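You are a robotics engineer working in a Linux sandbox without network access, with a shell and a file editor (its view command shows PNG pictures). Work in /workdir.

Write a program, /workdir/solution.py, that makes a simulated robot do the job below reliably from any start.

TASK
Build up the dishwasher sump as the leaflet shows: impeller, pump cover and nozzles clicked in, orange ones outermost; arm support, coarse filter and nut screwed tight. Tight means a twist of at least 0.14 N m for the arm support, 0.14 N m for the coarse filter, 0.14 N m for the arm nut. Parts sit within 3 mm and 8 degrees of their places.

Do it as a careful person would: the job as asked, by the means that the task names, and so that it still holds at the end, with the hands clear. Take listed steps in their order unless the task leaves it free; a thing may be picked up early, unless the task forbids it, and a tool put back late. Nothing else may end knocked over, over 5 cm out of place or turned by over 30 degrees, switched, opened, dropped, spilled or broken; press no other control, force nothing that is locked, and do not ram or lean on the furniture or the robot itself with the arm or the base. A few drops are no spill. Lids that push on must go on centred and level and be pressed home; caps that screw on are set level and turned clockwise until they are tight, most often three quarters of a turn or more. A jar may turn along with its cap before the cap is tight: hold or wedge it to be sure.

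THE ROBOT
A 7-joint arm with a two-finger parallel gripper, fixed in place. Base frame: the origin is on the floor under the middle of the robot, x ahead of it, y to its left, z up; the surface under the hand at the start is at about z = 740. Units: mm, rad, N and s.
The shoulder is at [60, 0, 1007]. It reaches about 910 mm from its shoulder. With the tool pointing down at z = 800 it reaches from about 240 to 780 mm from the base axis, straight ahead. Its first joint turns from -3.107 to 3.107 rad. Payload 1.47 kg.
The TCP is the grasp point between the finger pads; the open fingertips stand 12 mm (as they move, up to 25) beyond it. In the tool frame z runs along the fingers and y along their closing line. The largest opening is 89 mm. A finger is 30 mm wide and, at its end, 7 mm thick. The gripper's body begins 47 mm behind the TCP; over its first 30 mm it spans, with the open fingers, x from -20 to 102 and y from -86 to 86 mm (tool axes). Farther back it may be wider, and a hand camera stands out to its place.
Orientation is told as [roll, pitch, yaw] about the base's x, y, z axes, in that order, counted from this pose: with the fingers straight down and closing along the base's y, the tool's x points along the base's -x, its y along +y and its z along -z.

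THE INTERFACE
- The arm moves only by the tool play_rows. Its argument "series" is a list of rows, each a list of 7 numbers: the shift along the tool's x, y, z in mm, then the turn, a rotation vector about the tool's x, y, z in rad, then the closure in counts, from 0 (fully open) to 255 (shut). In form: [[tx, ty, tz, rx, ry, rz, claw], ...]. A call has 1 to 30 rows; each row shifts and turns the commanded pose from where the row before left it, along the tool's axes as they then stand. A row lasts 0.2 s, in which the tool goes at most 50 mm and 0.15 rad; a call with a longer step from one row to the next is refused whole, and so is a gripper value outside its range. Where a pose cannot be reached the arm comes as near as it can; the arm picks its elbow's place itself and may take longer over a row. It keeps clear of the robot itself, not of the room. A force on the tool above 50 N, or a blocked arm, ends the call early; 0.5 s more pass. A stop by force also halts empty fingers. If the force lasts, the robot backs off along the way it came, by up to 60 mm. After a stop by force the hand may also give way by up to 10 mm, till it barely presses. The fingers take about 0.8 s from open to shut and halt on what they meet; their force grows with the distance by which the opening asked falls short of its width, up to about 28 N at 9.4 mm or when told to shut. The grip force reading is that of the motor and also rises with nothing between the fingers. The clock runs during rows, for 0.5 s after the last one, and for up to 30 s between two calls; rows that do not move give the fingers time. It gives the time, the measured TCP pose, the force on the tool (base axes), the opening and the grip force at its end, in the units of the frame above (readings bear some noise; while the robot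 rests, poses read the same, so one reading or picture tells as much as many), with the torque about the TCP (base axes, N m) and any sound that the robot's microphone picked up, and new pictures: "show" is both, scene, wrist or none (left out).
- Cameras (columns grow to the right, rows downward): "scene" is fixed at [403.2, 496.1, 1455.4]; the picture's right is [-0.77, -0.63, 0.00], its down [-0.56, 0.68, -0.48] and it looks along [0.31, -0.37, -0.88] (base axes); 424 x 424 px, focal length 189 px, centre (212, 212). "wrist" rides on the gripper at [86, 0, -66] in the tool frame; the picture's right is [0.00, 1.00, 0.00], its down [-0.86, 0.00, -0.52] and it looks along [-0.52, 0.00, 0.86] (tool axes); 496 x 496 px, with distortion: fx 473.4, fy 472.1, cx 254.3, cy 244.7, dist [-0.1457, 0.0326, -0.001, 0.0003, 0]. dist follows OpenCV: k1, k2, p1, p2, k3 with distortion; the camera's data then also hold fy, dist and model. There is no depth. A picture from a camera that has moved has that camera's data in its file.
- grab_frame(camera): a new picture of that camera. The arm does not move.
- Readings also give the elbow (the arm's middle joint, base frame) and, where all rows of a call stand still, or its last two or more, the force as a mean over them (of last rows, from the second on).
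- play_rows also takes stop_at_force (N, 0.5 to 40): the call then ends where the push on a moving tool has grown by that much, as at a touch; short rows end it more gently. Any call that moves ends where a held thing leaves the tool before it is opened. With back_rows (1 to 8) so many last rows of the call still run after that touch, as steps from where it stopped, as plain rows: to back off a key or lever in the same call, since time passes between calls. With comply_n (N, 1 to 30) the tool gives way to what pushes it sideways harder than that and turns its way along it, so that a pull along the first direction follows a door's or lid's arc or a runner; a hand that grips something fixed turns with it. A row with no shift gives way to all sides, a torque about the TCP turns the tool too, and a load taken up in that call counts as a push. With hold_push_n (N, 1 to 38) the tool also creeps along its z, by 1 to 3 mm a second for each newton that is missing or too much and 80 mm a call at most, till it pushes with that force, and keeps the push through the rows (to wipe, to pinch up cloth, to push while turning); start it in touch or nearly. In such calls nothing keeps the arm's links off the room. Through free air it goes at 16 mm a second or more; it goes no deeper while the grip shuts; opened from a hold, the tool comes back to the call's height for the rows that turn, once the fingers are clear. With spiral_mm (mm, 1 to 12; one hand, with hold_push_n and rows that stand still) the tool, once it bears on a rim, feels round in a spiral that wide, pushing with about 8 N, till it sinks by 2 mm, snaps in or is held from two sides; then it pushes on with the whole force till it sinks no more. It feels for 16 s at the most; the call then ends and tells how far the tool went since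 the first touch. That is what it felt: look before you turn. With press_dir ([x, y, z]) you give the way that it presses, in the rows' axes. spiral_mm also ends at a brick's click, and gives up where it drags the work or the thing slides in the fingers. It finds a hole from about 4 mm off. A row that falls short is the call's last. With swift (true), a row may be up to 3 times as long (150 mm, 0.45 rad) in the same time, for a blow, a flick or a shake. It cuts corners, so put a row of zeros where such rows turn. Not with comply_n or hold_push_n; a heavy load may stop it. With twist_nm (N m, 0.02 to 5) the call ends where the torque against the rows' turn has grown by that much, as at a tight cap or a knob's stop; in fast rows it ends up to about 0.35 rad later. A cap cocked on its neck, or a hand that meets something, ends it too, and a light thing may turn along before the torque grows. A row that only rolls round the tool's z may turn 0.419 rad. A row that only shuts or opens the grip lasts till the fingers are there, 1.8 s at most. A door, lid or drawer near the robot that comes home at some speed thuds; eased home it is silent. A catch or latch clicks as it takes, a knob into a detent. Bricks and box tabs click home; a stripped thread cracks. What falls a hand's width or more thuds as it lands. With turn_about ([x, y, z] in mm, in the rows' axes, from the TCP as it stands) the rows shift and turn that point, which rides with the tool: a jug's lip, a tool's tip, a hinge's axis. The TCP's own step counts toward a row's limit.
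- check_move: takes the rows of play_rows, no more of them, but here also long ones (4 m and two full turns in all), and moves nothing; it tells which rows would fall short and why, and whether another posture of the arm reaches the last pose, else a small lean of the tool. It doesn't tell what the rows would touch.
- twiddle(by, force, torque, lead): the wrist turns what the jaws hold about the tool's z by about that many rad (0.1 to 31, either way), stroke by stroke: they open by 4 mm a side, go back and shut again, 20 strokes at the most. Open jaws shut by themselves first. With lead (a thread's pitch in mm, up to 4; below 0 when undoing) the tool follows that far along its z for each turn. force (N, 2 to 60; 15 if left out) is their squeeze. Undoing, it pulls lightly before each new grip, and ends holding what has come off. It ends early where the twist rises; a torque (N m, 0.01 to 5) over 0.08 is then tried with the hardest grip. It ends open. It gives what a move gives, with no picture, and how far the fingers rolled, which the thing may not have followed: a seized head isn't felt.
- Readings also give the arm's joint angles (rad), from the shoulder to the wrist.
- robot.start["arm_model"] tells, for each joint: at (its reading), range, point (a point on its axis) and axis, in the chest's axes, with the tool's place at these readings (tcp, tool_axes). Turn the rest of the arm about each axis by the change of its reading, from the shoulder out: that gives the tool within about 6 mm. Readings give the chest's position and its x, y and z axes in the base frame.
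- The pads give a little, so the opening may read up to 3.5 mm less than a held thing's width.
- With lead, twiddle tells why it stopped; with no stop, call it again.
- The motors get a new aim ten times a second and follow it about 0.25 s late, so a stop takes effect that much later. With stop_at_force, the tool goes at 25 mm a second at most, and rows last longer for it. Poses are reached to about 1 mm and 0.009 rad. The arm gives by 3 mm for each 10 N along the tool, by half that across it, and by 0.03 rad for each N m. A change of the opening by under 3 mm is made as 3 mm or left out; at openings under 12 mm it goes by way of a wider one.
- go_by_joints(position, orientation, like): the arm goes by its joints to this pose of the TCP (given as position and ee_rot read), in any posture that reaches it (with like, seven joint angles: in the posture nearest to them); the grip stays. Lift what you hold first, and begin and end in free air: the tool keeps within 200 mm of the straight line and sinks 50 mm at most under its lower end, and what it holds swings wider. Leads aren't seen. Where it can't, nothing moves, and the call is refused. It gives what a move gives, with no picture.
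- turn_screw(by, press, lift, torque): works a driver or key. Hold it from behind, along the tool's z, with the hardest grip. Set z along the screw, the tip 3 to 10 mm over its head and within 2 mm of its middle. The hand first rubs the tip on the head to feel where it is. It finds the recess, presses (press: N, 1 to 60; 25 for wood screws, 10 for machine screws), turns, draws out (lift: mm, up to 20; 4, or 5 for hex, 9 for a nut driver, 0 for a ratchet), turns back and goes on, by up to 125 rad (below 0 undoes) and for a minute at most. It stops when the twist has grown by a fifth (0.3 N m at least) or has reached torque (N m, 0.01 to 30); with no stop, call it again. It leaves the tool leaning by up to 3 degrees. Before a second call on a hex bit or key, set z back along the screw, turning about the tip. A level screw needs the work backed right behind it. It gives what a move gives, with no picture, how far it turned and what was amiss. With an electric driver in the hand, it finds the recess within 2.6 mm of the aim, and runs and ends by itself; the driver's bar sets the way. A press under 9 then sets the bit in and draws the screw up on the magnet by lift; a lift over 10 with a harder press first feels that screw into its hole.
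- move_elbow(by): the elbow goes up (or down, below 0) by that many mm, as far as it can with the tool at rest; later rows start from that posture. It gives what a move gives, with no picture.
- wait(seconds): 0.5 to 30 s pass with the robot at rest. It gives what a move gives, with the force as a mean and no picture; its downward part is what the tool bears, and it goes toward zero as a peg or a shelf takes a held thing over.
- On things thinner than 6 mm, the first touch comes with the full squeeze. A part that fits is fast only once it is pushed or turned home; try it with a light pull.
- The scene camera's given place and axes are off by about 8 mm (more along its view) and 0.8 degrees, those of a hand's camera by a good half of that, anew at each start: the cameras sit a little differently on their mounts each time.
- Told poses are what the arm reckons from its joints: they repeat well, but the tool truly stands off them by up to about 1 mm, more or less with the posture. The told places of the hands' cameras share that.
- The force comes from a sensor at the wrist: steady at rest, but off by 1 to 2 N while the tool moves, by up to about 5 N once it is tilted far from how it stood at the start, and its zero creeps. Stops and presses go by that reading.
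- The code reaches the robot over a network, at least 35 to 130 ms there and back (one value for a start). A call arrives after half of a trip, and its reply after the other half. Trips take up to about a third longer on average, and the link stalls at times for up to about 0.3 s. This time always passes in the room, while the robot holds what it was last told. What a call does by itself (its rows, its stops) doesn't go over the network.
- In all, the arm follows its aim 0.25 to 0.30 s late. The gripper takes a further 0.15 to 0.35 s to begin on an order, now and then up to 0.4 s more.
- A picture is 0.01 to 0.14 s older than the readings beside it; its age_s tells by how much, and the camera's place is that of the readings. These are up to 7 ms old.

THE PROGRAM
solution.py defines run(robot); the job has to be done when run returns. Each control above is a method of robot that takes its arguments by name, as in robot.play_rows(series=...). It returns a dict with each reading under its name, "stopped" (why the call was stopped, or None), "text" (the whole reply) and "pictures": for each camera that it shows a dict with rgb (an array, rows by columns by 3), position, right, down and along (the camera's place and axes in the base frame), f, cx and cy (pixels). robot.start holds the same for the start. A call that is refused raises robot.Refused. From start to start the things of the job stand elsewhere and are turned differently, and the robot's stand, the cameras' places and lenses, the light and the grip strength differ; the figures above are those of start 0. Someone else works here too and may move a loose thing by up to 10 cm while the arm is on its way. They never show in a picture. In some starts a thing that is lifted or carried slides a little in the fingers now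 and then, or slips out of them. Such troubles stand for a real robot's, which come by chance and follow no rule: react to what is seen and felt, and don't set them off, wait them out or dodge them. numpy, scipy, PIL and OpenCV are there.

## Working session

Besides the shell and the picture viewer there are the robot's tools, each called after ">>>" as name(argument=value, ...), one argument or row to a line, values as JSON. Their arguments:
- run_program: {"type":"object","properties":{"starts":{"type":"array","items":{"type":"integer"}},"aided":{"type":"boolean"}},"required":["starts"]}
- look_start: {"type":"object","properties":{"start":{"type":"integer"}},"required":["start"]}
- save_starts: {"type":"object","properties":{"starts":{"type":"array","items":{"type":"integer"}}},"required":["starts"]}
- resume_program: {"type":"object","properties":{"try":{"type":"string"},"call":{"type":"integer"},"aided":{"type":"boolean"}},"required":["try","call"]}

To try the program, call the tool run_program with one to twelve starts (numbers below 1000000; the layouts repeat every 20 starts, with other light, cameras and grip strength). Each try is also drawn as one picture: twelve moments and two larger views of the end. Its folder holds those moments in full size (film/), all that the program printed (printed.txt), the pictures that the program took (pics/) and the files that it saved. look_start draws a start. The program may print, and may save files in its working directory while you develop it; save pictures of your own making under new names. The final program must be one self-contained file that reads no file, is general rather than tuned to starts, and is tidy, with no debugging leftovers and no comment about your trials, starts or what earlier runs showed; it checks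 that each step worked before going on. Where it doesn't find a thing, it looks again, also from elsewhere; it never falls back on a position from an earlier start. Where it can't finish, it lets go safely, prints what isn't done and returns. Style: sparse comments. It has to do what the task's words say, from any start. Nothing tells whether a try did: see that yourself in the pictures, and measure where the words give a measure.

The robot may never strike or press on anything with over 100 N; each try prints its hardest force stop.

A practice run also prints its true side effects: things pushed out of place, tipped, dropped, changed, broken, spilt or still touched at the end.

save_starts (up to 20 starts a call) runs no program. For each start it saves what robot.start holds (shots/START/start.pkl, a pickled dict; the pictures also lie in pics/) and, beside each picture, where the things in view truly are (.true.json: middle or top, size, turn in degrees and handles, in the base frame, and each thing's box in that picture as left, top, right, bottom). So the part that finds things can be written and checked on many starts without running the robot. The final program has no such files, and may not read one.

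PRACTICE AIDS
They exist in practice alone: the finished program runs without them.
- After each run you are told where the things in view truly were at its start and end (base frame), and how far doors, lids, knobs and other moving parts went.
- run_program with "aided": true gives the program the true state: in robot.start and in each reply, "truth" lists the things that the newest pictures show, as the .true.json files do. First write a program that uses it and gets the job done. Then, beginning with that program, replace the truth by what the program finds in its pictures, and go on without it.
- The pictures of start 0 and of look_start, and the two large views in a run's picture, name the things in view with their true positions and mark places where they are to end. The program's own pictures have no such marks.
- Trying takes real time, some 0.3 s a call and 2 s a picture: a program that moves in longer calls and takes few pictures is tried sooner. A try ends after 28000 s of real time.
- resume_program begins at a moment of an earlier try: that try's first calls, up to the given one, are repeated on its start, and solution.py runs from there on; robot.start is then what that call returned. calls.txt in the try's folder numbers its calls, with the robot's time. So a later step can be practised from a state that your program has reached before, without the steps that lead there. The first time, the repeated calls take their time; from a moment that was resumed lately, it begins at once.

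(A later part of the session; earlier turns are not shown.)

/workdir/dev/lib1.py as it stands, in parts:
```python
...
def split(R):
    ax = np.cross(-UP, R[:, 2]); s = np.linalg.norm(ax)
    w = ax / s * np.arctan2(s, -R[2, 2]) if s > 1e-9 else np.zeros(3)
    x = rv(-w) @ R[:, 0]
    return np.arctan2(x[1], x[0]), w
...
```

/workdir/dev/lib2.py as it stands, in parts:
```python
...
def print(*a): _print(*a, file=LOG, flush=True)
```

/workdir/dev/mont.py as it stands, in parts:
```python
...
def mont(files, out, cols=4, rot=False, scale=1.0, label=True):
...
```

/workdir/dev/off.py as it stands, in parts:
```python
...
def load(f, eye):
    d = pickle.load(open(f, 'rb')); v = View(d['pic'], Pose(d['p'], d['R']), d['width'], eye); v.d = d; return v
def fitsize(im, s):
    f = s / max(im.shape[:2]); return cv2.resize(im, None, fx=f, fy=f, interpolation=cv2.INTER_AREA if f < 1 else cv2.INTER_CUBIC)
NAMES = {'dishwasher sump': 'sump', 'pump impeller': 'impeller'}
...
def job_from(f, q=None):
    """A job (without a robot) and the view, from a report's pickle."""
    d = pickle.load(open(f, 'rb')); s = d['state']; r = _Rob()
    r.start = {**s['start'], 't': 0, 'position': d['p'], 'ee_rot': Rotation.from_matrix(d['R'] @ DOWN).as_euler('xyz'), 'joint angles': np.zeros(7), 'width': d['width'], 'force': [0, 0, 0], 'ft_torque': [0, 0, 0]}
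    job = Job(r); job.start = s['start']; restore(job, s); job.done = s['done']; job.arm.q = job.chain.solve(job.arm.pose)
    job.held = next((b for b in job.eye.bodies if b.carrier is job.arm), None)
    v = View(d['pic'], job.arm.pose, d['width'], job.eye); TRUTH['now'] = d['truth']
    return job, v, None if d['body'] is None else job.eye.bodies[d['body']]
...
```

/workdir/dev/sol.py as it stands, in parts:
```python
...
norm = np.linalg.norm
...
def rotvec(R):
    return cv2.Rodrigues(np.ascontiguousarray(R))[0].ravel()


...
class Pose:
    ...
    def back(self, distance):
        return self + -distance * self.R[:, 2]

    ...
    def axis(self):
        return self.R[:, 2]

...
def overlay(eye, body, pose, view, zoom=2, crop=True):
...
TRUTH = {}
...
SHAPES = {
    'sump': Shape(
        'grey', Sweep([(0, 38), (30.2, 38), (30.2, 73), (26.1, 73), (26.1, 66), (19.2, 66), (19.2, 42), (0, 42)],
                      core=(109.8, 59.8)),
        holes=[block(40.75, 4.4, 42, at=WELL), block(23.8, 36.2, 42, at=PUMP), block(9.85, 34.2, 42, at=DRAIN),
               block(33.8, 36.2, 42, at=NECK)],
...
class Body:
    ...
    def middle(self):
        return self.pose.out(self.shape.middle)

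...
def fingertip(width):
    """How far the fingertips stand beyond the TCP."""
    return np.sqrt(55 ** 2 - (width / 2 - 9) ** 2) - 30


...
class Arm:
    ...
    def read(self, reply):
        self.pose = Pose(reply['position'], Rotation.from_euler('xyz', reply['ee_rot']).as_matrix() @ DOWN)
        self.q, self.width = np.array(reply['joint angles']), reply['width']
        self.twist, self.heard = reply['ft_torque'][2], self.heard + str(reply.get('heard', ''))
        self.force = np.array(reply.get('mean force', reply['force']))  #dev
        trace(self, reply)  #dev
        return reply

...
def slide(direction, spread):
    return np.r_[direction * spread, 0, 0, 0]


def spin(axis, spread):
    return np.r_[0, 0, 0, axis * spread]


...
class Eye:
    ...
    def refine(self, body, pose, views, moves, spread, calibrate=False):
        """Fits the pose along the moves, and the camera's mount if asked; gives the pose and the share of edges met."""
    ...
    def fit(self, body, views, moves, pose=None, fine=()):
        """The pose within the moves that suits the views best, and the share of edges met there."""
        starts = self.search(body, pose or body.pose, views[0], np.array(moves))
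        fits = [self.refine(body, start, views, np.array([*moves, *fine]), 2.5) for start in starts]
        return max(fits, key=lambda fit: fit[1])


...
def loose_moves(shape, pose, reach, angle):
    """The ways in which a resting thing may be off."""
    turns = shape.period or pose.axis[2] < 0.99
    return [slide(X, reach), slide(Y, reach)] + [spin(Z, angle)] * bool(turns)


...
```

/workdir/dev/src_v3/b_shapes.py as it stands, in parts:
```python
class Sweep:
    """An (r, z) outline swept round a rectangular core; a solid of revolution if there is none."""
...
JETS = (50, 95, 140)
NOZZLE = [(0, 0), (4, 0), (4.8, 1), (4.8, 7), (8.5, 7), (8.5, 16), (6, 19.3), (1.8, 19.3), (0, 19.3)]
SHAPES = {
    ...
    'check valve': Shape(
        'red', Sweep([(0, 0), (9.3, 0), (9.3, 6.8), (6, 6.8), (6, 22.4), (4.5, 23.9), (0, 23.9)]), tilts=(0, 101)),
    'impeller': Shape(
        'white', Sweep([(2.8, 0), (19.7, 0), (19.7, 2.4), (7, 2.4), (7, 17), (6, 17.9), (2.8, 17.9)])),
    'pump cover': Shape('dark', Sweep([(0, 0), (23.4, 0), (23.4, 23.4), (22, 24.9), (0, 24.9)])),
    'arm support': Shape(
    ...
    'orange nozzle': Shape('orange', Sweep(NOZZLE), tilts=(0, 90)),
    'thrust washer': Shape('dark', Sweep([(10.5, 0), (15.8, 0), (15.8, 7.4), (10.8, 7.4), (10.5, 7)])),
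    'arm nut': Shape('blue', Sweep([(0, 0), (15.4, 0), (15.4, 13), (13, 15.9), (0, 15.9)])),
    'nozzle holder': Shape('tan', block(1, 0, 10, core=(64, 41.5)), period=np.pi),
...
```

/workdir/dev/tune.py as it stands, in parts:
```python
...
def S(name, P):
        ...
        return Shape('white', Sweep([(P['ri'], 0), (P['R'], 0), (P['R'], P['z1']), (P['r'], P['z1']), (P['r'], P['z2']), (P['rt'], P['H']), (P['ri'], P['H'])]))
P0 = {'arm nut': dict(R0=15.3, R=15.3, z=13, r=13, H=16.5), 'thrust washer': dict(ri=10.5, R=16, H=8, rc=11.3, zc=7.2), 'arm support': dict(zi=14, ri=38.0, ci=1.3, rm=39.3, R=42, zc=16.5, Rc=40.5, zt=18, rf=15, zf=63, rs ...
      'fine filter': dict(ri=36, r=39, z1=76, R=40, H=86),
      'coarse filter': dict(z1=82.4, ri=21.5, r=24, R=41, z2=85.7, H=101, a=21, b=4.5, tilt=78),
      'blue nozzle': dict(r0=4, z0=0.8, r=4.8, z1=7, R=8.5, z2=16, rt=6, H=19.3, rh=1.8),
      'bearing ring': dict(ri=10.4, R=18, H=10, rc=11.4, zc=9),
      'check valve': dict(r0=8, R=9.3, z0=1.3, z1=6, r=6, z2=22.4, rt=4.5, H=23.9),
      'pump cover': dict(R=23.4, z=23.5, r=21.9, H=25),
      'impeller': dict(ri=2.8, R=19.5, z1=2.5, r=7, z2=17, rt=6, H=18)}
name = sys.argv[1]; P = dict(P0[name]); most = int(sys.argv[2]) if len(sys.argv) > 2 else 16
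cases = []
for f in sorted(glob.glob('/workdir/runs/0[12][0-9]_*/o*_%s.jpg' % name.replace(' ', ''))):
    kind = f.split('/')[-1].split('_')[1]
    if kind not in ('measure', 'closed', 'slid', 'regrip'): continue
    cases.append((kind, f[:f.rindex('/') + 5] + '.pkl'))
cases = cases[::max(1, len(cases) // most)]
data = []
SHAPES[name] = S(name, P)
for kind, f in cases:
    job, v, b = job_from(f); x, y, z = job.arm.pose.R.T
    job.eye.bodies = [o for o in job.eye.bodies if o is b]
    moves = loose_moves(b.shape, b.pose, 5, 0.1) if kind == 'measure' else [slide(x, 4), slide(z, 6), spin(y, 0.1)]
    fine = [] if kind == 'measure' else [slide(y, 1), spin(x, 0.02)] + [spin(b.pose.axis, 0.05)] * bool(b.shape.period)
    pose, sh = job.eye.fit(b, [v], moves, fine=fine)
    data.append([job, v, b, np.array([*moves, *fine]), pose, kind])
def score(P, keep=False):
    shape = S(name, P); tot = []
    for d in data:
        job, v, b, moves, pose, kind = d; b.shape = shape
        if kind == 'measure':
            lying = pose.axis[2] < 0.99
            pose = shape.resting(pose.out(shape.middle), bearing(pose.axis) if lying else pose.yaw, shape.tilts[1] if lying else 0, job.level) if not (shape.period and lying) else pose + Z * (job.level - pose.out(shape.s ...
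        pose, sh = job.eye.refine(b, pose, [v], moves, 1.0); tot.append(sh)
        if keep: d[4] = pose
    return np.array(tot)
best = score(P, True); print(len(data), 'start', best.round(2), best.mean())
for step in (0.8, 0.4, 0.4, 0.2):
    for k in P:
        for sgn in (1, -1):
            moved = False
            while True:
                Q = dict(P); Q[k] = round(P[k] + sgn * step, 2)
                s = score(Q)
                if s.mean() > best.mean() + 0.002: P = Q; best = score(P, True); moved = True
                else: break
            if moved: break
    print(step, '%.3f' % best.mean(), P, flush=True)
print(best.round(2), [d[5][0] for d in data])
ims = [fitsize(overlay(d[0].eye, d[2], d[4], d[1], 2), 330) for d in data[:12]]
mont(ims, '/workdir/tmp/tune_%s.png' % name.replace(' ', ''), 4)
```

```bash
cd /workdir/dev && python3 - <<'E'
s=open('tune.py').read()
head=s[:s.index("name = sys.argv[1]")]
head=head.replace("'arm nut': dict(R0=15.3, R=15.3, z=13, r=13, H=16.5), 'thrust washer': dict(ri=10.5, R=16, H=8, rc=11.3, zc=7.2)","'arm nut': dict(R0=15.4, R=15.4, z=13, r=13, H=15.9), 'thrust washer': dict(ri=10.5, R=15.8, H=7.4, rc=10.8, zc=7)")
head=head.replace("dict(r0=8, R=9.3, z0=1.3, z1=6, r=6,","dict(r0=8.8, R=9.3, z0=0.5, z1=6.8, r=6,").replace("dict(ri=2.8, R=19.5, z1=2.5, r=7, z2=17, rt=6, H=18)","dict(ri=2.8, R=19.7, z1=2.4, r=7, z2=17, rt=6, H=17.9)")
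body='''
name = sys.argv[1]; P = dict(P0[name]); most = int(sys.argv[2]) if len(sys.argv) > 2 else 16
SHAPES[name] = S(name, P)
data = []
for kind in ('still', 'measure'):
    fs = sorted(glob.glob('/workdir/runs/0[12][0-9]_*/o*_%s_%s.jpg' % (kind, name.replace(' ', ''))))[::-1]
    n = 0
    for f in fs[::max(1, len(fs) // (2 * most))]:
        try: job, v, b = job_from(f[:f.rindex('/') + 5] + '.pkl')
        except Exception as e: continue
        x, y, z = job.arm.pose.R.T
        if b is None or b.pose.axis[2] < 0.99 or z[2] > -0.99: continue
        if kind == 'still':
            c = [t for t in TRUTH.get('now') or [] if NAMES.get(t['name'], t['name']) == name]
            if not c: continue
            t = min(c, key=lambda t: norm(np.array(t['centre']) - b.middle))
            if abs(b.middle[2] - t['centre'][2] + 0.4) > 1.1: continue
        job.eye.bodies = [b]
        moves = loose_moves(b.shape, b.pose, 5, 0.1) if kind == 'measure' else [slide(x, 2.5), slide(y, 1)]
        pose, sh = job.eye.fit(b, [v], moves)
        if sh < 0.2: continue
        data.append([job, v, b, np.array(moves), pose, kind]); n += 1
        if n >= (most if kind == 'still' else most // 2): break
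def score(P, keep=False):
    shape = S(name, P); tot = []
    for d in data:
        job, v, b, moves, pose, kind = d; b.shape = shape
        pose, sh = job.eye.refine(b, pose, [v], moves, 1.0); tot.append(sh)
        if keep: d[4] = pose
    return np.array(tot)
best = score(P, True); print(name, len(data), 'start', best.round(2), best.mean())
radial = [k for k in P if k[0] in 'rR']
for f in (0.985, 0.985, 0.985):
    Q = {k: round(v * f, 2) if k in radial else v for k, v in P.items()}; s = score(Q)
    if s.mean() > best.mean(): P = Q; best = score(P, True)
for step in (0.4, 0.4, 0.2, 0.2):
    for k in P:
        for sgn in (1, -1):
            moved = False
            while True:
                Q = dict(P); Q[k] = round(P[k] + sgn * step, 2)
                s = score(Q)
                if s.mean() > best.mean() + 0.002: P = Q; best = score(P, True); moved = True
                else: break
            if moved: break
    print(step, '%.3f' % best.mean(), P, flush=True)
print(best.round(2), ''.join(d[5][0] for d in data))
out = []
for job, v, b, moves, pose, kind in data:
    if kind == 'still':
        x, y, z = job.arm.pose.R.T
        p2, sh = job.eye.fit(b, [v], [slide(x, 7), slide(z, 9), spin(y, 0.2)], fine=[slide(y, 1)])
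        out.append(np.r_[((pose.p - b.pose.p) @ job.arm.pose.R)[0], ((p2.p - b.pose.p) @ job.arm.pose.R)[::2], sh])
print(np.array(out).T)
ims = [fitsize(overlay(d[0].eye, d[2], d[4], d[1], 3), 330) for d in data[:8] + data[-4:]]
mont(ims, '/workdir/tmp/tune_%s.png' % name.replace(' ', ''), 4)
'''
open('tune2.py','w').write(head+body)
E
export OMP_NUM_THREADS=1 OPENBLAS_NUM_THREADS=1
(time python3 tune2.py "check valve" 12; python3 tune2.py "impeller" 12; python3 tune2.py "pump cover" 10) > ../tmp/tA.txt 2>&1 &
(python3 tune2.py "blue nozzle" 14;  python3 tune2.py "arm nut" 12; python3 tune2.py "thrust washer" 10) > ../tmp/tB.txt 2>&1; wait; cat ../tmp/tA.txt ../tmp/tB.txt
```

```text
check valve 18 start [0.55 0.45 0.45 0.39 0.55 0.49 0.47 0.47 0.4  0.45 0.46 0.46 0.77 0.73 0.67 0.71 0.68 0.61] 0.5420063949744831
0.4 0.588 {'r0': 8.41, 'R': 8.88, 'z0': 0.9, 'z1': 7.2, 'r': 5.73, 'z2': 22.4, 'rt': 4.29, 'H': 23.9}
0.4 0.650 {'r0': 8.41, 'R': 9.28, 'z0': 1.3, 'z1': 7.2, 'r': 5.73, 'z2': 22.4, 'rt': 4.29, 'H': 23.9}
0.2 0.660 {'r0': 8.21, 'R': 9.28, 'z0': 1.5, 'z1': 7.4, 'r': 5.73, 'z2': 22.4, 'rt': 4.29, 'H': 23.9}
0.2 0.660 {'r0': 8.21, 'R': 9.28, 'z0': 1.5, 'z1': 7.4, 'r': 5.73, 'z2': 22.4, 'rt': 4.29, 'H': 23.9}
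[0.63 0.59 0.63 0.62 0.65 0.64 0.66 0.67 0.6  0.65 0.59 0.69 0.74 0.73 0.67 0.7  0.74 0.68] ssssssssssssmmmmmm
[[-0.23 -0.63 -0.95 -0.35 -0.77 -0.11 -1.17  0.32  0.61 -0.6  -1.08 -0.55]
 [-0.03  0.   -0.39 -0.38 -0.22 -0.63 -0.35  0.78  0.04  0.09 -0.56  0.29]
 [-0.5  -1.03 -1.   -0.21 -1.    0.8  -1.13 -0.62  0.47 -0.97 -0.76 -1.37]
 [ 0.63  0.58  0.64  0.65  0.64  0.62  0.67  0.67  0.56  0.66  0.62  0.74]]

real	0m14.425s
user	0m14.020s
sys	0m0.176s
impeller 18 start [0.6  0.46 0.55 0.54 0.5  0.65 0.43 0.46 0.64 0.64 0.58 0.71 0.59 0.72 0.62 0.66 0.62 0.59] 0.5860419278298822
0.4 0.593 {'ri': 2.8, 'R': 19.7, 'z1': 2.4, 'r': 7, 'z2': 16.6, 'rt': 6, 'H': 17.5}
0.4 0.593 {'ri': 2.8, 'R': 19.7, 'z1': 2.4, 'r': 7, 'z2': 16.6, 'rt': 6, 'H': 17.5}
0.2 0.598 {'ri': 2.8, 'R': 19.7, 'z1': 2.4, 'r': 7, 'z2': 16.6, 'rt': 6, 'H': 17.7}
0.2 0.603 {'ri': 2.8, 'R': 19.7, 'z1': 2.4, 'r': 7, 'z2': 16.8, 'rt': 6, 'H': 17.7}
[0.62 0.48 0.59 0.56 0.51 0.7  0.45 0.48 0.65 0.67 0.56 0.71 0.6  0.73 0.63 0.66 0.63 0.6 ] ssssssssssssmmmmmm
[[-0.57  0.04 -0.93 -0.62 -0.96 -0.44  1.5  -0.36  0.44 -0.77 -1.99 -1.43]
 [-0.55 -2.76 -1.79 -1.09 -0.91 -0.56 -0.61 -0.39  0.58 -0.81 -1.7  -1.11]
 [-0.12  1.98  0.75  0.32  0.08 -0.05  2.05  0.05 -0.33  0.03 -0.43 -0.47]
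 [ 0.62  0.45  0.5   0.51  0.5   0.68  0.42  0.45  0.64  0.65  0.55  0.7 ]]
pump cover 15 start [0.59 0.6  0.5  0.65 0.57 0.5  0.46 0.51 0.51 0.66 0.72 0.78 0.65 0.78 0.66] 0.6095372971569405
0.4 0.610 {'R': 23.4, 'z': 23.5, 'r': 21.9, 'H': 25}
0.4 0.610 {'R': 23.4, 'z': 23.5, 'r': 21.9, 'H': 25}
0.2 0.620 {'R': 23.2, 'z': 23.3, 'r': 21.9, 'H': 24.8}
0.2 0.658 {'R': 23.4, 'z': 23.1, 'r': 21.9, 'H': 24.6}
[0.61 0.68 0.51 0.69 0.57 0.62 0.58 0.53 0.51 0.72 0.77 0.85 0.69 0.8  0.73] ssssssssssmmmmm
[[-0.06 -1.54 -0.59 -1.18 -0.67 -0.1  -0.98 -0.63 -0.48 -0.53]
 [ 0.06 -1.7  -0.08 -1.07 -0.47 -0.97 -0.12 -0.44 -0.07 -0.56]
 [-0.37 -0.09 -0.57 -0.29 -0.38  0.46 -0.88 -0.38 -0.55 -0.23]
 [ 0.66  0.68  0.58  0.69  0.62  0.54  0.47  0.56  0.6   0.73]]
blue nozzle 21 start [0.68 0.67 0.58 0.45 0.52 0.59 0.64 0.6  0.48 0.59 0.57 0.57 0.54 0.52 0.88 0.88 0.87 0.82 0.66 0.81 0.35] 0.633012572991059
0.4 0.692 {'r0': 3.54, 'z0': 1.6, 'r': 4.73, 'z1': 7, 'R': 8.37, 'z2': 16, 'rt': 5.91, 'H': 19.3, 'rh': 1.77}
0.4 0.692 {'r0': 3.54, 'z0': 1.6, 'r': 4.73, 'z1': 7, 'R': 8.37, 'z2': 16, 'rt': 5.91, 'H': 19.3, 'rh': 1.77}
0.2 0.700 {'r0': 3.54, 'z0': 1.6, 'r': 4.73, 'z1': 7, 'R': 8.37, 'z2': 16.2, 'rt': 5.91, 'H': 19.3, 'rh': 1.77}
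0.2 0.703 {'r0': 3.54, 'z0': 1.6, 'r': 4.73, 'z1': 7.2, 'R': 8.37, 'z2': 16.2, 'rt': 5.91, 'H': 19.3, 'rh': 1.77}
[0.74 0.78 0.71 0.64 0.7  0.72 0.73 0.73 0.63 0.7  0.68 0.69 0.71 0.67 0.81 0.85 0.81 0.72 0.68 0.69 0.39] ssssssssssssssmmmmmmm
[[ 0.61  0.53  0.44  0.22  0.23  1.48 -0.57  0.06  0.99 -0.12  0.35 -0.25 -0.05 -0.16]
 [ 0.66  0.3   0.7  -0.65 -0.38  1.31 -0.81 -0.17  0.09 -0.18 -0.44 -0.93 -0.94 -1.16]
 [-0.09  0.27 -0.3   0.84  0.56  0.24  0.32  0.37  0.89  0.28  1.04  0.77  1.05  1.19]
 [ 0.73  0.76  0.64  0.69  0.71  0.71  0.72  0.72  0.7   0.7   0.72  0.7   0.75  0.67]]
arm nut 11 start [0.44 0.33 0.38 0.39 0.43 0.54 0.59 0.56 0.58 0.55 0.55] 0.48552397006263237
0.4 0.542 {'R0': 15.57, 'R': 14.77, 'z': 13, 'r': 12.8, 'H': 15.9}
0.4 0.564 {'R0': 15.17, 'R': 14.77, 'z': 13, 'r': 12.8, 'H': 15.9}
0.2 0.576 {'R0': 14.97, 'R': 14.77, 'z': 12.8, 'r': 12.8, 'H': 15.9}
0.2 0.576 {'R0': 14.97, 'R': 14.77, 'z': 12.8, 'r': 12.8, 'H': 15.9}
[0.6  0.55 0.59 0.59 0.61 0.58 0.48 0.57 0.58 0.6  0.6 ] sssssmmmmmm
[[ 0.35  0.61  1.01  0.17 -0.04]
 [-2.21  0.32  1.6   5.5   0.04]
 [ 1.79  0.13 -0.53 -4.52 -0.25]
 [ 0.44  0.59  0.62  0.43  0.6 ]]
thrust washer 14 start [0.59 0.57 0.47 0.59 0.51 0.52 0.58 0.56 0.57 0.69 0.69 0.66 0.68 0.66] 0.5953930709745181
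0.4 0.631 {'ri': 10.5, 'R': 15.8, 'H': 7.4, 'rc': 11.6, 'zc': 6.6}
0.4 0.631 {'ri': 10.5, 'R': 15.8, 'H': 7.4, 'rc': 11.6, 'zc': 6.6}
0.2 0.683 {'ri': 10.7, 'R': 16.0, 'H': 7.2, 'rc': 11.6, 'zc': 6.4}
0.2 0.683 {'ri': 10.7, 'R': 16.0, 'H': 7.2, 'rc': 11.6, 'zc': 6.4}
[0.7  0.71 0.58 0.65 0.68 0.7  0.68 0.71 0.66 0.75 0.69 0.68 0.69 0.67] sssssssssmmmmm
[[ 0.12  1.57 -1.51  0.08 -0.18 -0.34 -1.69 -0.95 -0.44]
 [ 0.24  1.03 -0.16  0.83 -0.31 -0.06 -1.57 -0.96  0.21]
 [-0.2   0.55 -1.23 -0.91  0.06 -0.41 -0.07 -0.15 -0.71]
 [ 0.69  0.74  0.65  0.64  0.67  0.71  0.7   0.72  0.68]]
```

```bash
cd /workdir/dev && python3 - <<'E'
import re
p='src/b_shapes.py'; s=open(p).read()
s=s.replace("NOZZLE = [(0, 0), (4, 0), (4.8, 1), (4.8, 7), (8.5, 7), (8.5, 16), (6, 19.3), (1.8, 19.3), (0, 19.3)]",
"NOZZLE = [(0, 0), (3.5, 0), (4.7, 1.6), (4.7, 7.2), (8.4, 7.2), (8.4, 16.2), (5.9, 19.3), (1.8, 19.3), (0, 19.3)]")
s=s.replace("""'red', Sweep([(0, 0), (9.3, 0), (9.3, 6.8), (6, 6.8), (6, 22.4), (4.5, 23.9), (0, 23.9)]), tilts=(0, 101)),""",
"""'red', Sweep([(0, 0), (8.2, 0), (9.3, 1.5), (9.3, 7.4), (5.7, 7.4), (5.7, 22.4), (4.3, 23.9), (0, 23.9)]),
        tilts=(0, 101)),""")
s=s.replace("(7, 17), (6, 17.9), (2.8, 17.9)","(7, 16.8), (6, 17.7), (2.8, 17.7)")
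s=s.replace("(23.4, 23.4), (22, 24.9), (0, 24.9)","(23.4, 23.1), (21.9, 24.6), (0, 24.6)")
s=s.replace("[(10.5, 0), (15.8, 0), (15.8, 7.4), (10.8, 7.4), (10.5, 7)]","[(10.7, 0), (16, 0), (16, 7.2), (11.6, 7.2), (10.7, 6.4)]")
s=s.replace("[(0, 0), (15.4, 0), (15.4, 13), (13, 15.9), (0, 15.9)]","[(0, 0), (14.9, 0), (14.9, 12.8), (12.8, 15.9), (0, 15.9)]")
open(p,'w').write(s)
E
cat > t40.py <<'E'
from off import *
import sys
rows = []
for f in sorted(sum((glob.glob('/workdir/runs/%s*/o*_still_*.jpg' % a) for a in sys.argv[2:]), []))[int(sys.argv[1])::2]:
    try: job, v, b = job_from(f[:f.rindex('/') + 5] + '.pkl')
    except Exception as e: continue
    if b is None: continue
    x, y, z = job.arm.pose.R.T
    c = [t for t in TRUTH.get('now') or [] if NAMES.get(t['name'], t['name']) == b.name]
    if not c: continue
    t = np.array(min(c, key=lambda t: norm(np.array(t['centre']) - b.middle))['centre'])
    fine = [slide(y, 1)] + [spin(b.pose.axis, 0.03)] * bool(b.shape.period)
    pad = job.arm.pose.back(-fingertip(job.arm.width) + 6).p
    tip = np.r_[np.cross(0.2 * y, b.middle - pad), 0.2 * y]
    fits = [(b.pose, 0), job.eye.fit(b, [v], [slide(x, 2)], fine=fine), job.eye.fit(b, [v], [slide(z, 9), tip], fine=fine), job.eye.fit(b, [v], [slide(x, 7), slide(z, 9), spin(y, 0.2)], fine=fine)]
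    rows.append(dict(f=f, name=b.name, lean=z[2] > -0.99, sh=[s for _, s in fits], err=[(p.out(b.shape.middle) - t) @ job.arm.pose.R for p, _ in fits], mv=[(p.out(b.shape.middle) - b.middle) @ job.arm.pose.R for p, _ in fits], rot=[np.degrees(rotvec(p.R @ b.pose.R.T) @ y) for p, _ in fits]))
pickle.dump(rows, open('/workdir/tmp/t40_%s.pkl' % sys.argv[1], 'wb'))
E
export OMP_NUM_THREADS=1 OPENBLAS_NUM_THREADS=1
time (python3 t40.py 0 015 016 022 & python3 t40.py 1 015 016 022; wait)
cat > t41.py <<'E'
import pickle, numpy as np
np.set_printoptions(suppress=True, precision=1, linewidth=200)
R = sum((pickle.load(open('/workdir/tmp/t40_%d.pkl' % i, 'rb')) for i in (0, 1)), [])
for n in sorted({r['name'] for r in R}):
    for lean in (False, True):
        S = [r for r in R if r['name'] == n and r['lean'] == lean]
        if not S: continue
        E = np.array([r['err'] for r in S]); sh = np.array([r['sh'] for r in S])
        print(n.ljust(14), 'L' if lean else ' ', '%3d' % len(S), 'mean', *E.mean(0)[:, ::2], 'sd', *E.std(0)[:, ::2], 'sh', (100 * sh.mean(0)[1:]).round())
print()
for r in sorted(R, key=lambda r: r['name']):
    s = r['sh']
    if s[2] > 1.2 * s[1] + 0.06 or s[3] > 1.2 * s[1] + 0.06 or np.abs(r['err'][1]).max() > 2.4:
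        print(r['f'].split('/')[-2][9:], r['f'].split('/')[-1][:4], r['name'][:10].ljust(10), 'L' if r['lean'] else ' ', (np.array(s[1:]) * 100).round(), 'err', *[e[::2] for e in r['err']], 'rot', np.array(r['rot'][2:]))
E
python3 t41.py
```

```text
arm nut            5 mean [0.6 0.8] [1.1 0.8] [0.6 1.2] [-0.9  2.6] sd [0.8 0.5] [0.6 0.5] [0.8 0.5] [1.4 1.6] sh [49. 51. 51.]
arm nut        L   2 mean [ 0.1 -0.1] [ 1.5 -0.1] [-0.2  1.6] [-2.1  2.9] sd [0.  0.4] [0.7 0.4] [0.2 0.5] [3.2 2.7] sh [46. 44. 48.]
arm support       18 mean [ 0.2 -0. ] [-0.2 -0. ] [ 0.2 -0.2] [-0.7  1.1] sd [0.9 1.4] [0.9 1.4] [0.9 1.9] [1.6 1.6] sh [43. 43. 51.]
arm support    L  18 mean [-0.1  0.1] [-1.1  0.1] [-0.1  0.3] [-1.3  0.8] sd [1.  1.4] [1.7 1.4] [1.  1.3] [0.9 2.1] sh [45. 44. 52.]
bearing ring      12 mean [-0.4  0.5] [-0.1  0.5] [-0.4  0.8] [-0.9  1.2] sd [0.7 0.4] [0.6 0.4] [0.7 0.4] [0.8 0.6] sh [55. 58. 60.]
bearing ring   L   1 mean [-0.1  0.6] [-0.7  0.6] [-0.1  0.1] [-1.2  1. ] sd [0. 0.] [0. 0.] [0. 0.] [0. 0.] sh [70. 66. 67.]
blue nozzle       59 mean [-0.3  1.2] [-0.3  1.2] [-0.3  0.6] [-0.4  0.6] sd [0.9 1.9] [1.2 1.9] [0.9 0.9] [0.7 0.6] sh [65. 69. 71.]
blue nozzle    L   8 mean [-0.2  0.2] [-0.4  0.2] [-0.2  0.1] [-0.2  0.1] sd [0.9 0.5] [0.7 0.5] [0.9 0.7] [1.1 0.8] sh [71. 75. 76.]
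check valve       15 mean [-0.3  0.7] [-0.8  0.7] [-0.4  0.2] [-0.4  0.3] sd [0.6 0.7] [0.7 0.7] [0.6 0.7] [0.7 0.6] sh [61. 63. 64.]
check valve    L   3 mean [-0.5  0.2] [-0.2  0.2] [-0.3  0.1] [-0.7  0.4] sd [0.6 0.1] [0.2 0.1] [0.6 0.7] [4.4 4.6] sh [48. 47. 55.]
coarse filter     12 mean [0.6 0. ] [0.2 0. ] [0.3 0.3] [-0.1  0.7] sd [0.6 1.3] [0.7 1.3] [0.4 0.6] [0.5 0.5] sh [65. 54. 68.]
coarse filter  L  10 mean [-0.2  0.1] [-0.7  0.1] [-0.6  1.1] [-0.6  1. ] sd [1.  0.5] [1.  0.5] [0.4 2.1] [0.7 1.9] sh [54. 48. 66.]
diverter disc     15 mean [0.1 0.5] [-0.2  0.5] [0.1 0.3] [-0.   0.3] sd [0.6 0.6] [0.6 0.6] [0.6 1.3] [0.6 0.5] sh [74. 60. 76.]
filter screen     10 mean [-0.3  0.2] [0.2 0.2] [-0.3  0.9] [-0.4  1. ] sd [0.8 0.8] [1.1 0.8] [0.8 0.7] [1.5 1.1] sh [54. 56. 60.]
filter screen  L   3 mean [-0.4 -0.1] [ 0.1 -0.1] [-0.4  0.9] [-0.3  0.6] sd [0.  0.3] [0.1 0.3] [0.  0.4] [0.8 1.2] sh [65. 63. 65.]
fine filter       13 mean [0.4 0.3] [0.4 0.3] [ 0.7 -0.5] [0.4 0.2] sd [0.6 0.7] [0.8 0.7] [0.6 1.1] [0.9 1.3] sh [37. 42. 41.]
fine filter    L   4 mean [-0.6  0.9] [-0.6  0.9] [-0.3 -0.1] [ 0.7 -0.8] sd [0.3 0.2] [0.5 0.2] [0.6 1.9] [0.5 1. ] sh [48. 48. 52.]
impeller          14 mean [-0.2  0.7] [-0.7  0.7] [-0.5  0.2] [-1.6  1.9] sd [0.8 0.6] [0.6 0.6] [0.6 1. ] [1.5 2.4] sh [58. 47. 55.]
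impeller       L   1 mean [2.3 1.2] [-0.1  1.2] [ 1.1 -1.5] [-2.7  2.6] sd [0. 0.] [0. 0.] [0. 0.] [0. 0.] sh [23. 32. 58.]
orange nozzle     16 mean [-0.2  0.7] [-0.3  0.7] [-0.2  0.7] [-0.3  0.7] sd [0.8 0.8] [0.8 0.8] [0.8 1. ] [0.6 0.7] sh [67. 67. 70.]
orange nozzle  L   2 mean [-1.   0.3] [-0.5  0.3] [-1.   0.8] [-0.6  0.4] sd [0.  0.7] [0.3 0.7] [0. 1.] [0.4 0.7] sh [69. 70. 70.]
pump cover        14 mean [0. 0.] [-0.3  0. ] [0.  0.1] [-0.6  0.6] sd [0.9 1.9] [1.2 1.9] [0.9 0.6] [0.7 0.3] sh [55. 54. 62.]
pump cover     L   2 mean [-1.2 -0.1] [-1.  -0.1] [-1.2 -0.1] [-1.2 -0. ] sd [0.6 0.2] [0.6 0.2] [0.6 0.1] [0.7 0.1] sh [68. 71. 71.]
spray arm          8 mean [-0.4  0.3] [-0.2  0.3] [-0.5  0.4] [-0.2  0.2] sd [0.6 0.6] [0.4 0.6] [0.7 0.8] [0.7 0.6] sh [43. 43. 47.]
spray arm      L   4 mean [0.3 0.2] [0.1 0.2] [0.3 0.1] [-0.2  0.5] sd [0.3 0.3] [0.6 0.3] [0.3 0.6] [0.6 0.6] sh [53. 55. 59.]
thrust washer      7 mean [-0.8  0.9] [-1.1  0.9] [-0.8  0.6] [-0.9  0.8] sd [0.7 0.5] [0.7 0.5] [0.8 1.3] [0.4 0.7] sh [67. 68. 70.]
thrust washer  L   2 mean [-1.1  0.3] [-0.9  0.3] [-0.9  0.5] [-1.8  1.2] sd [0.3 0.4] [0.2 0.4] [0.2 0.5] [0.1 0.5] sh [61. 69. 71.]

41 o028 arm suppor   [27. 25. 71.] err [2.3 0.7] [1.  0.7] [ 2.2 -6.1] [-0.6  1.4] rot [-5.  -0.2]
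47 o031 arm suppor L [14. 24. 38.] err [ 3.1 -4.7] [ 5.4 -4.7] [2.8 1.3] [-2.8  4. ] rot [-0.7 -5.3]
68 o026 arm suppor L [37. 37. 61.] err [ 0.5 -0.4] [-0.4 -0.4] [ 0.5 -2.2] [-0.6  0.1] rot [-1.6 -0.3]
68 o032 arm suppor   [31. 48. 51.] err [ 0.3 -2.3] [ 0.2 -2.3] [0.3 0.4] [-0.6  1. ] rot [-1.3 -0.1]
74 o030 arm suppor L [29. 26. 31.] err [-1.1  1.6] [-2.5  1.6] [-1.1  0.5] [-3.2  7.3] rot [0.7 3.9]
76 o024 arm suppor L [37. 55. 55.] err [-1.2  2.4] [-2.2  2.4] [-1.2  0.5] [-0.9 -0.7] rot [0.7 0.2]
46 o039 arm suppor   [24. 49. 49.] err [ 0.4 -5. ] [ 1.7 -5. ] [0.4 1.1] [-0.1  1.1] rot [-0.4  0.2]
61 o026 arm suppor   [38. 37. 58.] err [-0.9 -0.2] [ 0.1 -0.2] [-0.9 -0.5] [-0.1  1.1] rot [-1.6 -0. ]
77 o031 arm suppor   [43. 28. 69.] err [-0.5  0.9] [-1.9  0.9] [-0.6 -3. ] [-2.   1.6] rot [-4.1 -0.2]
45 o091 blue nozzl   [15. 65. 65.] err [0.9 8. ] [1.2 8. ] [ 0.6 -0.2] [0.2 0.2] rot [-2.6 -2.5]
45 o100 blue nozzl   [14. 67. 67.] err [0.1 7.9] [1.7 7.9] [-0.3  0.2] [-0.2  0.2] rot [-3.3 -3.3]
45 o108 blue nozzl   [14. 65. 66.] err [0.8 7.9] [1.8 7.9] [ 0.5 -0. ] [-0.   0.5] rot [-3.3 -3.2]
45 o116 blue nozzl   [18. 68. 68.] err [0.8 6.7] [3.3 6.7] [0.2 0.6] [0.5 0.3] rot [-6.6 -6.8]
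67 o102 blue nozzl   [49. 47. 64.] err [-2.5  2.6] [-1.4  2.6] [-2.3  3.7] [0.5 0.4] rot [1.2 0.1]
46 o090 blue nozzl L [57. 74. 76.] err [1.8 0.6] [0.7 0.6] [ 1.9 -0.4] [ 2.5 -1. ] rot [2.2 2.5]
46 o106 blue nozzl   [63. 68. 70.] err [-1.   1.8] [-2.5  1.8] [-1.   0.2] [-1.5  0.7] rot [-0.2 -0.4]
61 o115 blue nozzl   [58. 57. 68.] err [-2.2  2.6] [-2.1  2.6] [-2.2  2.6] [-0.7  1.1] rot [ 0.2 -0.9]
47 o061 coarse fil   [33. 39. 71.] err [ 0.7 -4.2] [ 0.6 -4.2] [ 0.4 -0.9] [-0.2  0.5] rot [-0.4 -0.1]
76 o044 coarse fil L [52. 62. 69.] err [-0.8  0.9] [-1.3  0.9] [-0.8 -0.3] [-0.9 -0.1] rot [-0.2 -0.2]
43 o063 coarse fil L [46. 49. 64.] err [-0.6  0.2] [-0.7  0.2] [-0.6  0.4] [-0.8  0.3] rot [-0.  -0.4]
69 o049 coarse fil   [38. 68. 52.] err [-0.2  0. ] [-1.5  0. ] [-0.4 -0.1] [-1.5  0.9] rot [-0.2  0.7]
74 o053 coarse fil L [35. 47. 59.] err [-1.5  0.1] [-2.9  0.1] [-1.1  3. ] [0.2 1.4] rot [1.1 0.4]
74 o038 filter scr   [31. 54. 61.] err [-0.  -1.8] [ 2.1 -1.8] [0.  1.4] [0.5 0.7] rot [1.1 0.6]
43 o055 fine filte   [34. 50. 51.] err [ 0.4 -1.6] [ 2.  -1.6] [1.1 0.4] [1.  0.5] rot [1.1 1. ]
74 o045 fine filte L [32. 40. 53.] err [-0.3  1.1] [-0.8  1.1] [ 0.7 -3.4] [ 1.6 -1.9] rot [2.1 0.2]
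77 o014 impeller   L [23. 32. 58.] err [2.3 1.2] [-0.1  1.2] [ 1.1 -1.5] [-2.7  2.6] rot [-9.6 -0.1]
74 o119 orange noz   [51. 50. 64.] err [-2.8  3.3] [-2.5  3.3] [-2.6  3.4] [-0.6  1.4] rot [ 1.  -0.2]
61 o019 pump cover   [27. 53. 56.] err [-1.4 -3.1] [ 0.8 -3.1] [-1.5  0.6] [-1.1  0.3] rot [-1.2 -0.6]
47 o025 pump cover   [23. 53. 58.] err [ 0.5 -5.8] [ 2.6 -5.8] [ 0.5 -0.6] [-0.3  0.1] rot [ 0.4 -0.2]
46 o075 spray arm    [35. 48. 51.] err [-0.1  1.4] [0.  1.4] [-0.1  0.9] [0.4 0.7] rot [0.3 0. ]
real	0m17.227s
user	0m33.277s
sys	0m0.653s
```

```bash
cd /workdir/dev && cat > t42.py <<'E'
import pickle, numpy as np, itertools
np.set_printoptions(suppress=True, precision=2, linewidth=200)
R = sum((pickle.load(open('/workdir/tmp/t40_%d.pkl' % i, 'rb')) for i in (0, 1)), [])
R = [r for r in R if not any(k in r['f'] for k in ('67/o102', '61/o115', '74/o119', '61/o107'))]
def ev(rule):
    e = np.array([np.hypot(*((r['err'][rule(r)][::2] - [-0.2, 0.5]) * [1, 0.6])) for r in R]); return e
def show(n, rule):
    e = ev(rule); print(n, 'rms %.2f' % np.sqrt((e ** 2).mean()), '>1.5', (e > 1.5).sum(), '>2', (e > 2).sum(), '>3', (e > 3).sum(), len(e))
for i in range(4): show(i, lambda r: i)
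show('old', lambda r: 3 if r['sh'][3] > 1.2 * r['sh'][1] + 0.06 else 1)
for cands in ((1, 3), (1, 2, 3)):
  for a, b, c in itertools.product((0.02, 0.04, 0.06, 0.1), (0.01, 0.02), (0.01, 0.03)):
    rule = lambda r: max(cands, key=lambda i: r['sh'][i] - a * abs(r['mv'][i][0]) - b * abs(r['mv'][i][2]) - c * abs(r['rot'][i]))
    show((cands, a, b, c), rule)
rule = lambda r: max((1, 2, 3), key=lambda i: r['sh'][i] - 0.06 * abs(r['mv'][i][0]) - 0.02 * abs(r['mv'][i][2]) - 0.01 * abs(r['rot'][i]))
for r, e in zip(R, ev(rule)):
    if e > 1.7: print(r['f'].split('/')[-2][9:], r['f'].split('/')[-1][:4], r['name'][:10].ljust(10), rule(r), (np.array(r['sh'][1:]) * 100).round(), 'err', *[e[::2].round(1) for e in r['err']], 'rot', np.array(r['rot'][2:]).round(1))
E
python3 t42.py
```

```text
0 rms 1.13 >1.5 26 >2 12 >3 7 274
1 rms 1.30 >1.5 48 >2 24 >3 7 274
2 rms 1.03 >1.5 31 >2 12 >3 2 274
3 rms 1.48 >1.5 38 >2 23 >3 13 274
old rms 1.01 >1.5 38 >2 15 >3 1 274
((1, 3), 0.02, 0.01, 0.01) rms 0.98 >1.5 25 >2 10 >3 2 274
((1, 3), 0.02, 0.01, 0.03) rms 1.02 >1.5 24 >2 9 >3 2 274
((1, 3), 0.02, 0.02, 0.01) rms 1.03 >1.5 26 >2 10 >3 2 274
((1, 3), 0.02, 0.02, 0.03) rms 1.02 >1.5 26 >2 10 >3 2 274
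((1, 3), 0.04, 0.01, 0.01) rms 1.03 >1.5 25 >2 10 >3 2 274
((1, 3), 0.04, 0.01, 0.03) rms 1.03 >1.5 26 >2 11 >3 2 274
((1, 3), 0.04, 0.02, 0.01) rms 1.03 >1.5 26 >2 11 >3 2 274
((1, 3), 0.04, 0.02, 0.03) rms 1.02 >1.5 25 >2 10 >3 2 274
((1, 3), 0.06, 0.01, 0.01) rms 1.02 >1.5 25 >2 10 >3 2 274
((1, 3), 0.06, 0.01, 0.03) rms 1.03 >1.5 26 >2 11 >3 2 274
((1, 3), 0.06, 0.02, 0.01) rms 1.03 >1.5 26 >2 11 >3 2 274
((1, 3), 0.06, 0.02, 0.03) rms 1.02 >1.5 26 >2 11 >3 2 274
((1, 3), 0.1, 0.01, 0.01) rms 1.02 >1.5 25 >2 11 >3 2 274
((1, 3), 0.1, 0.01, 0.03) rms 1.02 >1.5 25 >2 11 >3 2 274
((1, 3), 0.1, 0.02, 0.01) rms 1.02 >1.5 25 >2 11 >3 2 274
((1, 3), 0.1, 0.02, 0.03) rms 1.02 >1.5 25 >2 11 >3 2 274
((1, 2, 3), 0.02, 0.01, 0.01) rms 0.95 >1.5 23 >2 10 >3 2 274
((1, 2, 3), 0.02, 0.01, 0.03) rms 0.95 >1.5 23 >2 10 >3 2 274
((1, 2, 3), 0.02, 0.02, 0.01) rms 0.95 >1.5 23 >2 9 >3 2 274
((1, 2, 3), 0.02, 0.02, 0.03) rms 0.94 >1.5 23 >2 9 >3 2 274
((1, 2, 3), 0.04, 0.01, 0.01) rms 0.94 >1.5 22 >2 9 >3 2 274
((1, 2, 3), 0.04, 0.01, 0.03) rms 0.94 >1.5 23 >2 10 >3 2 274
((1, 2, 3), 0.04, 0.02, 0.01) rms 0.94 >1.5 23 >2 10 >3 2 274
((1, 2, 3), 0.04, 0.02, 0.03) rms 0.95 >1.5 24 >2 10 >3 2 274
((1, 2, 3), 0.06, 0.01, 0.01) rms 0.93 >1.5 20 >2 9 >3 2 274
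((1, 2, 3), 0.06, 0.01, 0.03) rms 0.94 >1.5 21 >2 9 >3 2 274
((1, 2, 3), 0.06, 0.02, 0.01) rms 0.93 >1.5 20 >2 9 >3 2 274
((1, 2, 3), 0.06, 0.02, 0.03) rms 0.93 >1.5 20 >2 9 >3 2 274
((1, 2, 3), 0.1, 0.01, 0.01) rms 0.94 >1.5 21 >2 10 >3 2 274
((1, 2, 3), 0.1, 0.01, 0.03) rms 0.95 >1.5 21 >2 11 >3 2 274
((1, 2, 3), 0.1, 0.02, 0.01) rms 0.91 >1.5 20 >2 10 >3 1 274
((1, 2, 3), 0.1, 0.02, 0.03) rms 0.92 >1.5 20 >2 9 >3 1 274
47 o031 arm suppor 2 [14. 24. 38.] err [ 3.1 -4.7] [ 5.4 -4.7] [2.8 1.3] [-2.8  4. ] rot [-0.7 -5.3]
67 o045 fine filte 2 [31. 35. 33.] err [1.  0.2] [1.5 0.2] [ 1.3 -0.9] [ 1.9 -2.2] rot [0.4 0.1]
69 o046 coarse fil 3 [36. 42. 49.] err [-1.   0.8] [-0.1  0.8] [-1.   4.5] [-1.5  6.4] rot [1.3 0.8]
76 o014 impeller   1 [50. 36. 34.] err [-1.9  1.9] [-1.9  1.9] [-1.1  1.3] [-5.   7.2] rot [  6.5 -12.7]
76 o122 arm nut    1 [47. 40. 46.] err [ 0.1 -0.5] [ 2.2 -0.5] [-0.4  2.1] [-5.3  5.6] rot [-17.  -7.]
77 o014 impeller   3 [23. 32. 58.] err [2.3 1.2] [-0.1  1.2] [ 1.1 -1.5] [-2.7  2.6] rot [-9.6 -0.1]
77 o034 arm suppor 3 [51. 45. 58.] err [-0.2  0.3] [-2.4  0.3] [-0.1  2.4] [-2.   0.3] rot [5. 1.]
41 o054 coarse fil 3 [42. 28. 56.] err [-0.1  0.4] [-1.8  0.4] [-0.5  3.7] [-2.  1.] rot [6.9 1.1]
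47 o035 arm suppor 2 [36. 41. 39.] err [-1.7  0.2] [-1.8  0.2] [-1.8 -0.8] [-0.8 -0.4] rot [-0.6  1.1]
43 o037 arm suppor 3 [57. 42. 58.] err [ 0.4 -1.1] [-1.8 -1.1] [ 0.5 -2.7] [-1.7 -1.2] rot [-1.   0.3]
43 o047 filter scr 3 [60. 50. 63.] err [0.8 0.4] [2.  0.4] [0.8 2.4] [1.9 0.5] rot [ 1.1 -0.2]
46 o090 blue nozzl 2 [57. 74. 76.] err [1.8 0.6] [0.7 0.6] [ 1.9 -0.4] [ 2.5 -1. ] rot [2.2 2.5]
46 o098 blue nozzl 2 [65. 67. 66.] err [-1.9  1.4] [-2.1  1.4] [-1.9  1.1] [-1.6  0.8] rot [-0.2 -0.2]
61 o096 blue nozzl 2 [65. 71. 76.] err [ 1.5 -0.8] [ 2.  -0.8] [ 1.5 -0.1] [0.3 1.3] rot [0.2 0.5]
61 o139 arm nut    2 [39. 40. 47.] err [1.8 1. ] [1.8 1. ] [1.8 1.2] [-2.5  5.1] rot [ 0.5 -2.2]
69 o041 fine filte 2 [39. 42. 39.] err [1.2 0.4] [-0.2  0.4] [ 1.5 -2.1] [ 1.4 -1.9] rot [0.4 0.3]
74 o045 fine filte 3 [32. 40. 53.] err [-0.3  1.1] [-0.8  1.1] [ 0.7 -3.4] [ 1.6 -1.9] rot [2.1 0.2]
77 o031 arm suppor 3 [43. 28. 69.] err [-0.5  0.9] [-1.9  0.9] [-0.6 -3. ] [-2.   1.6] rot [-4.1 -0.2]
```

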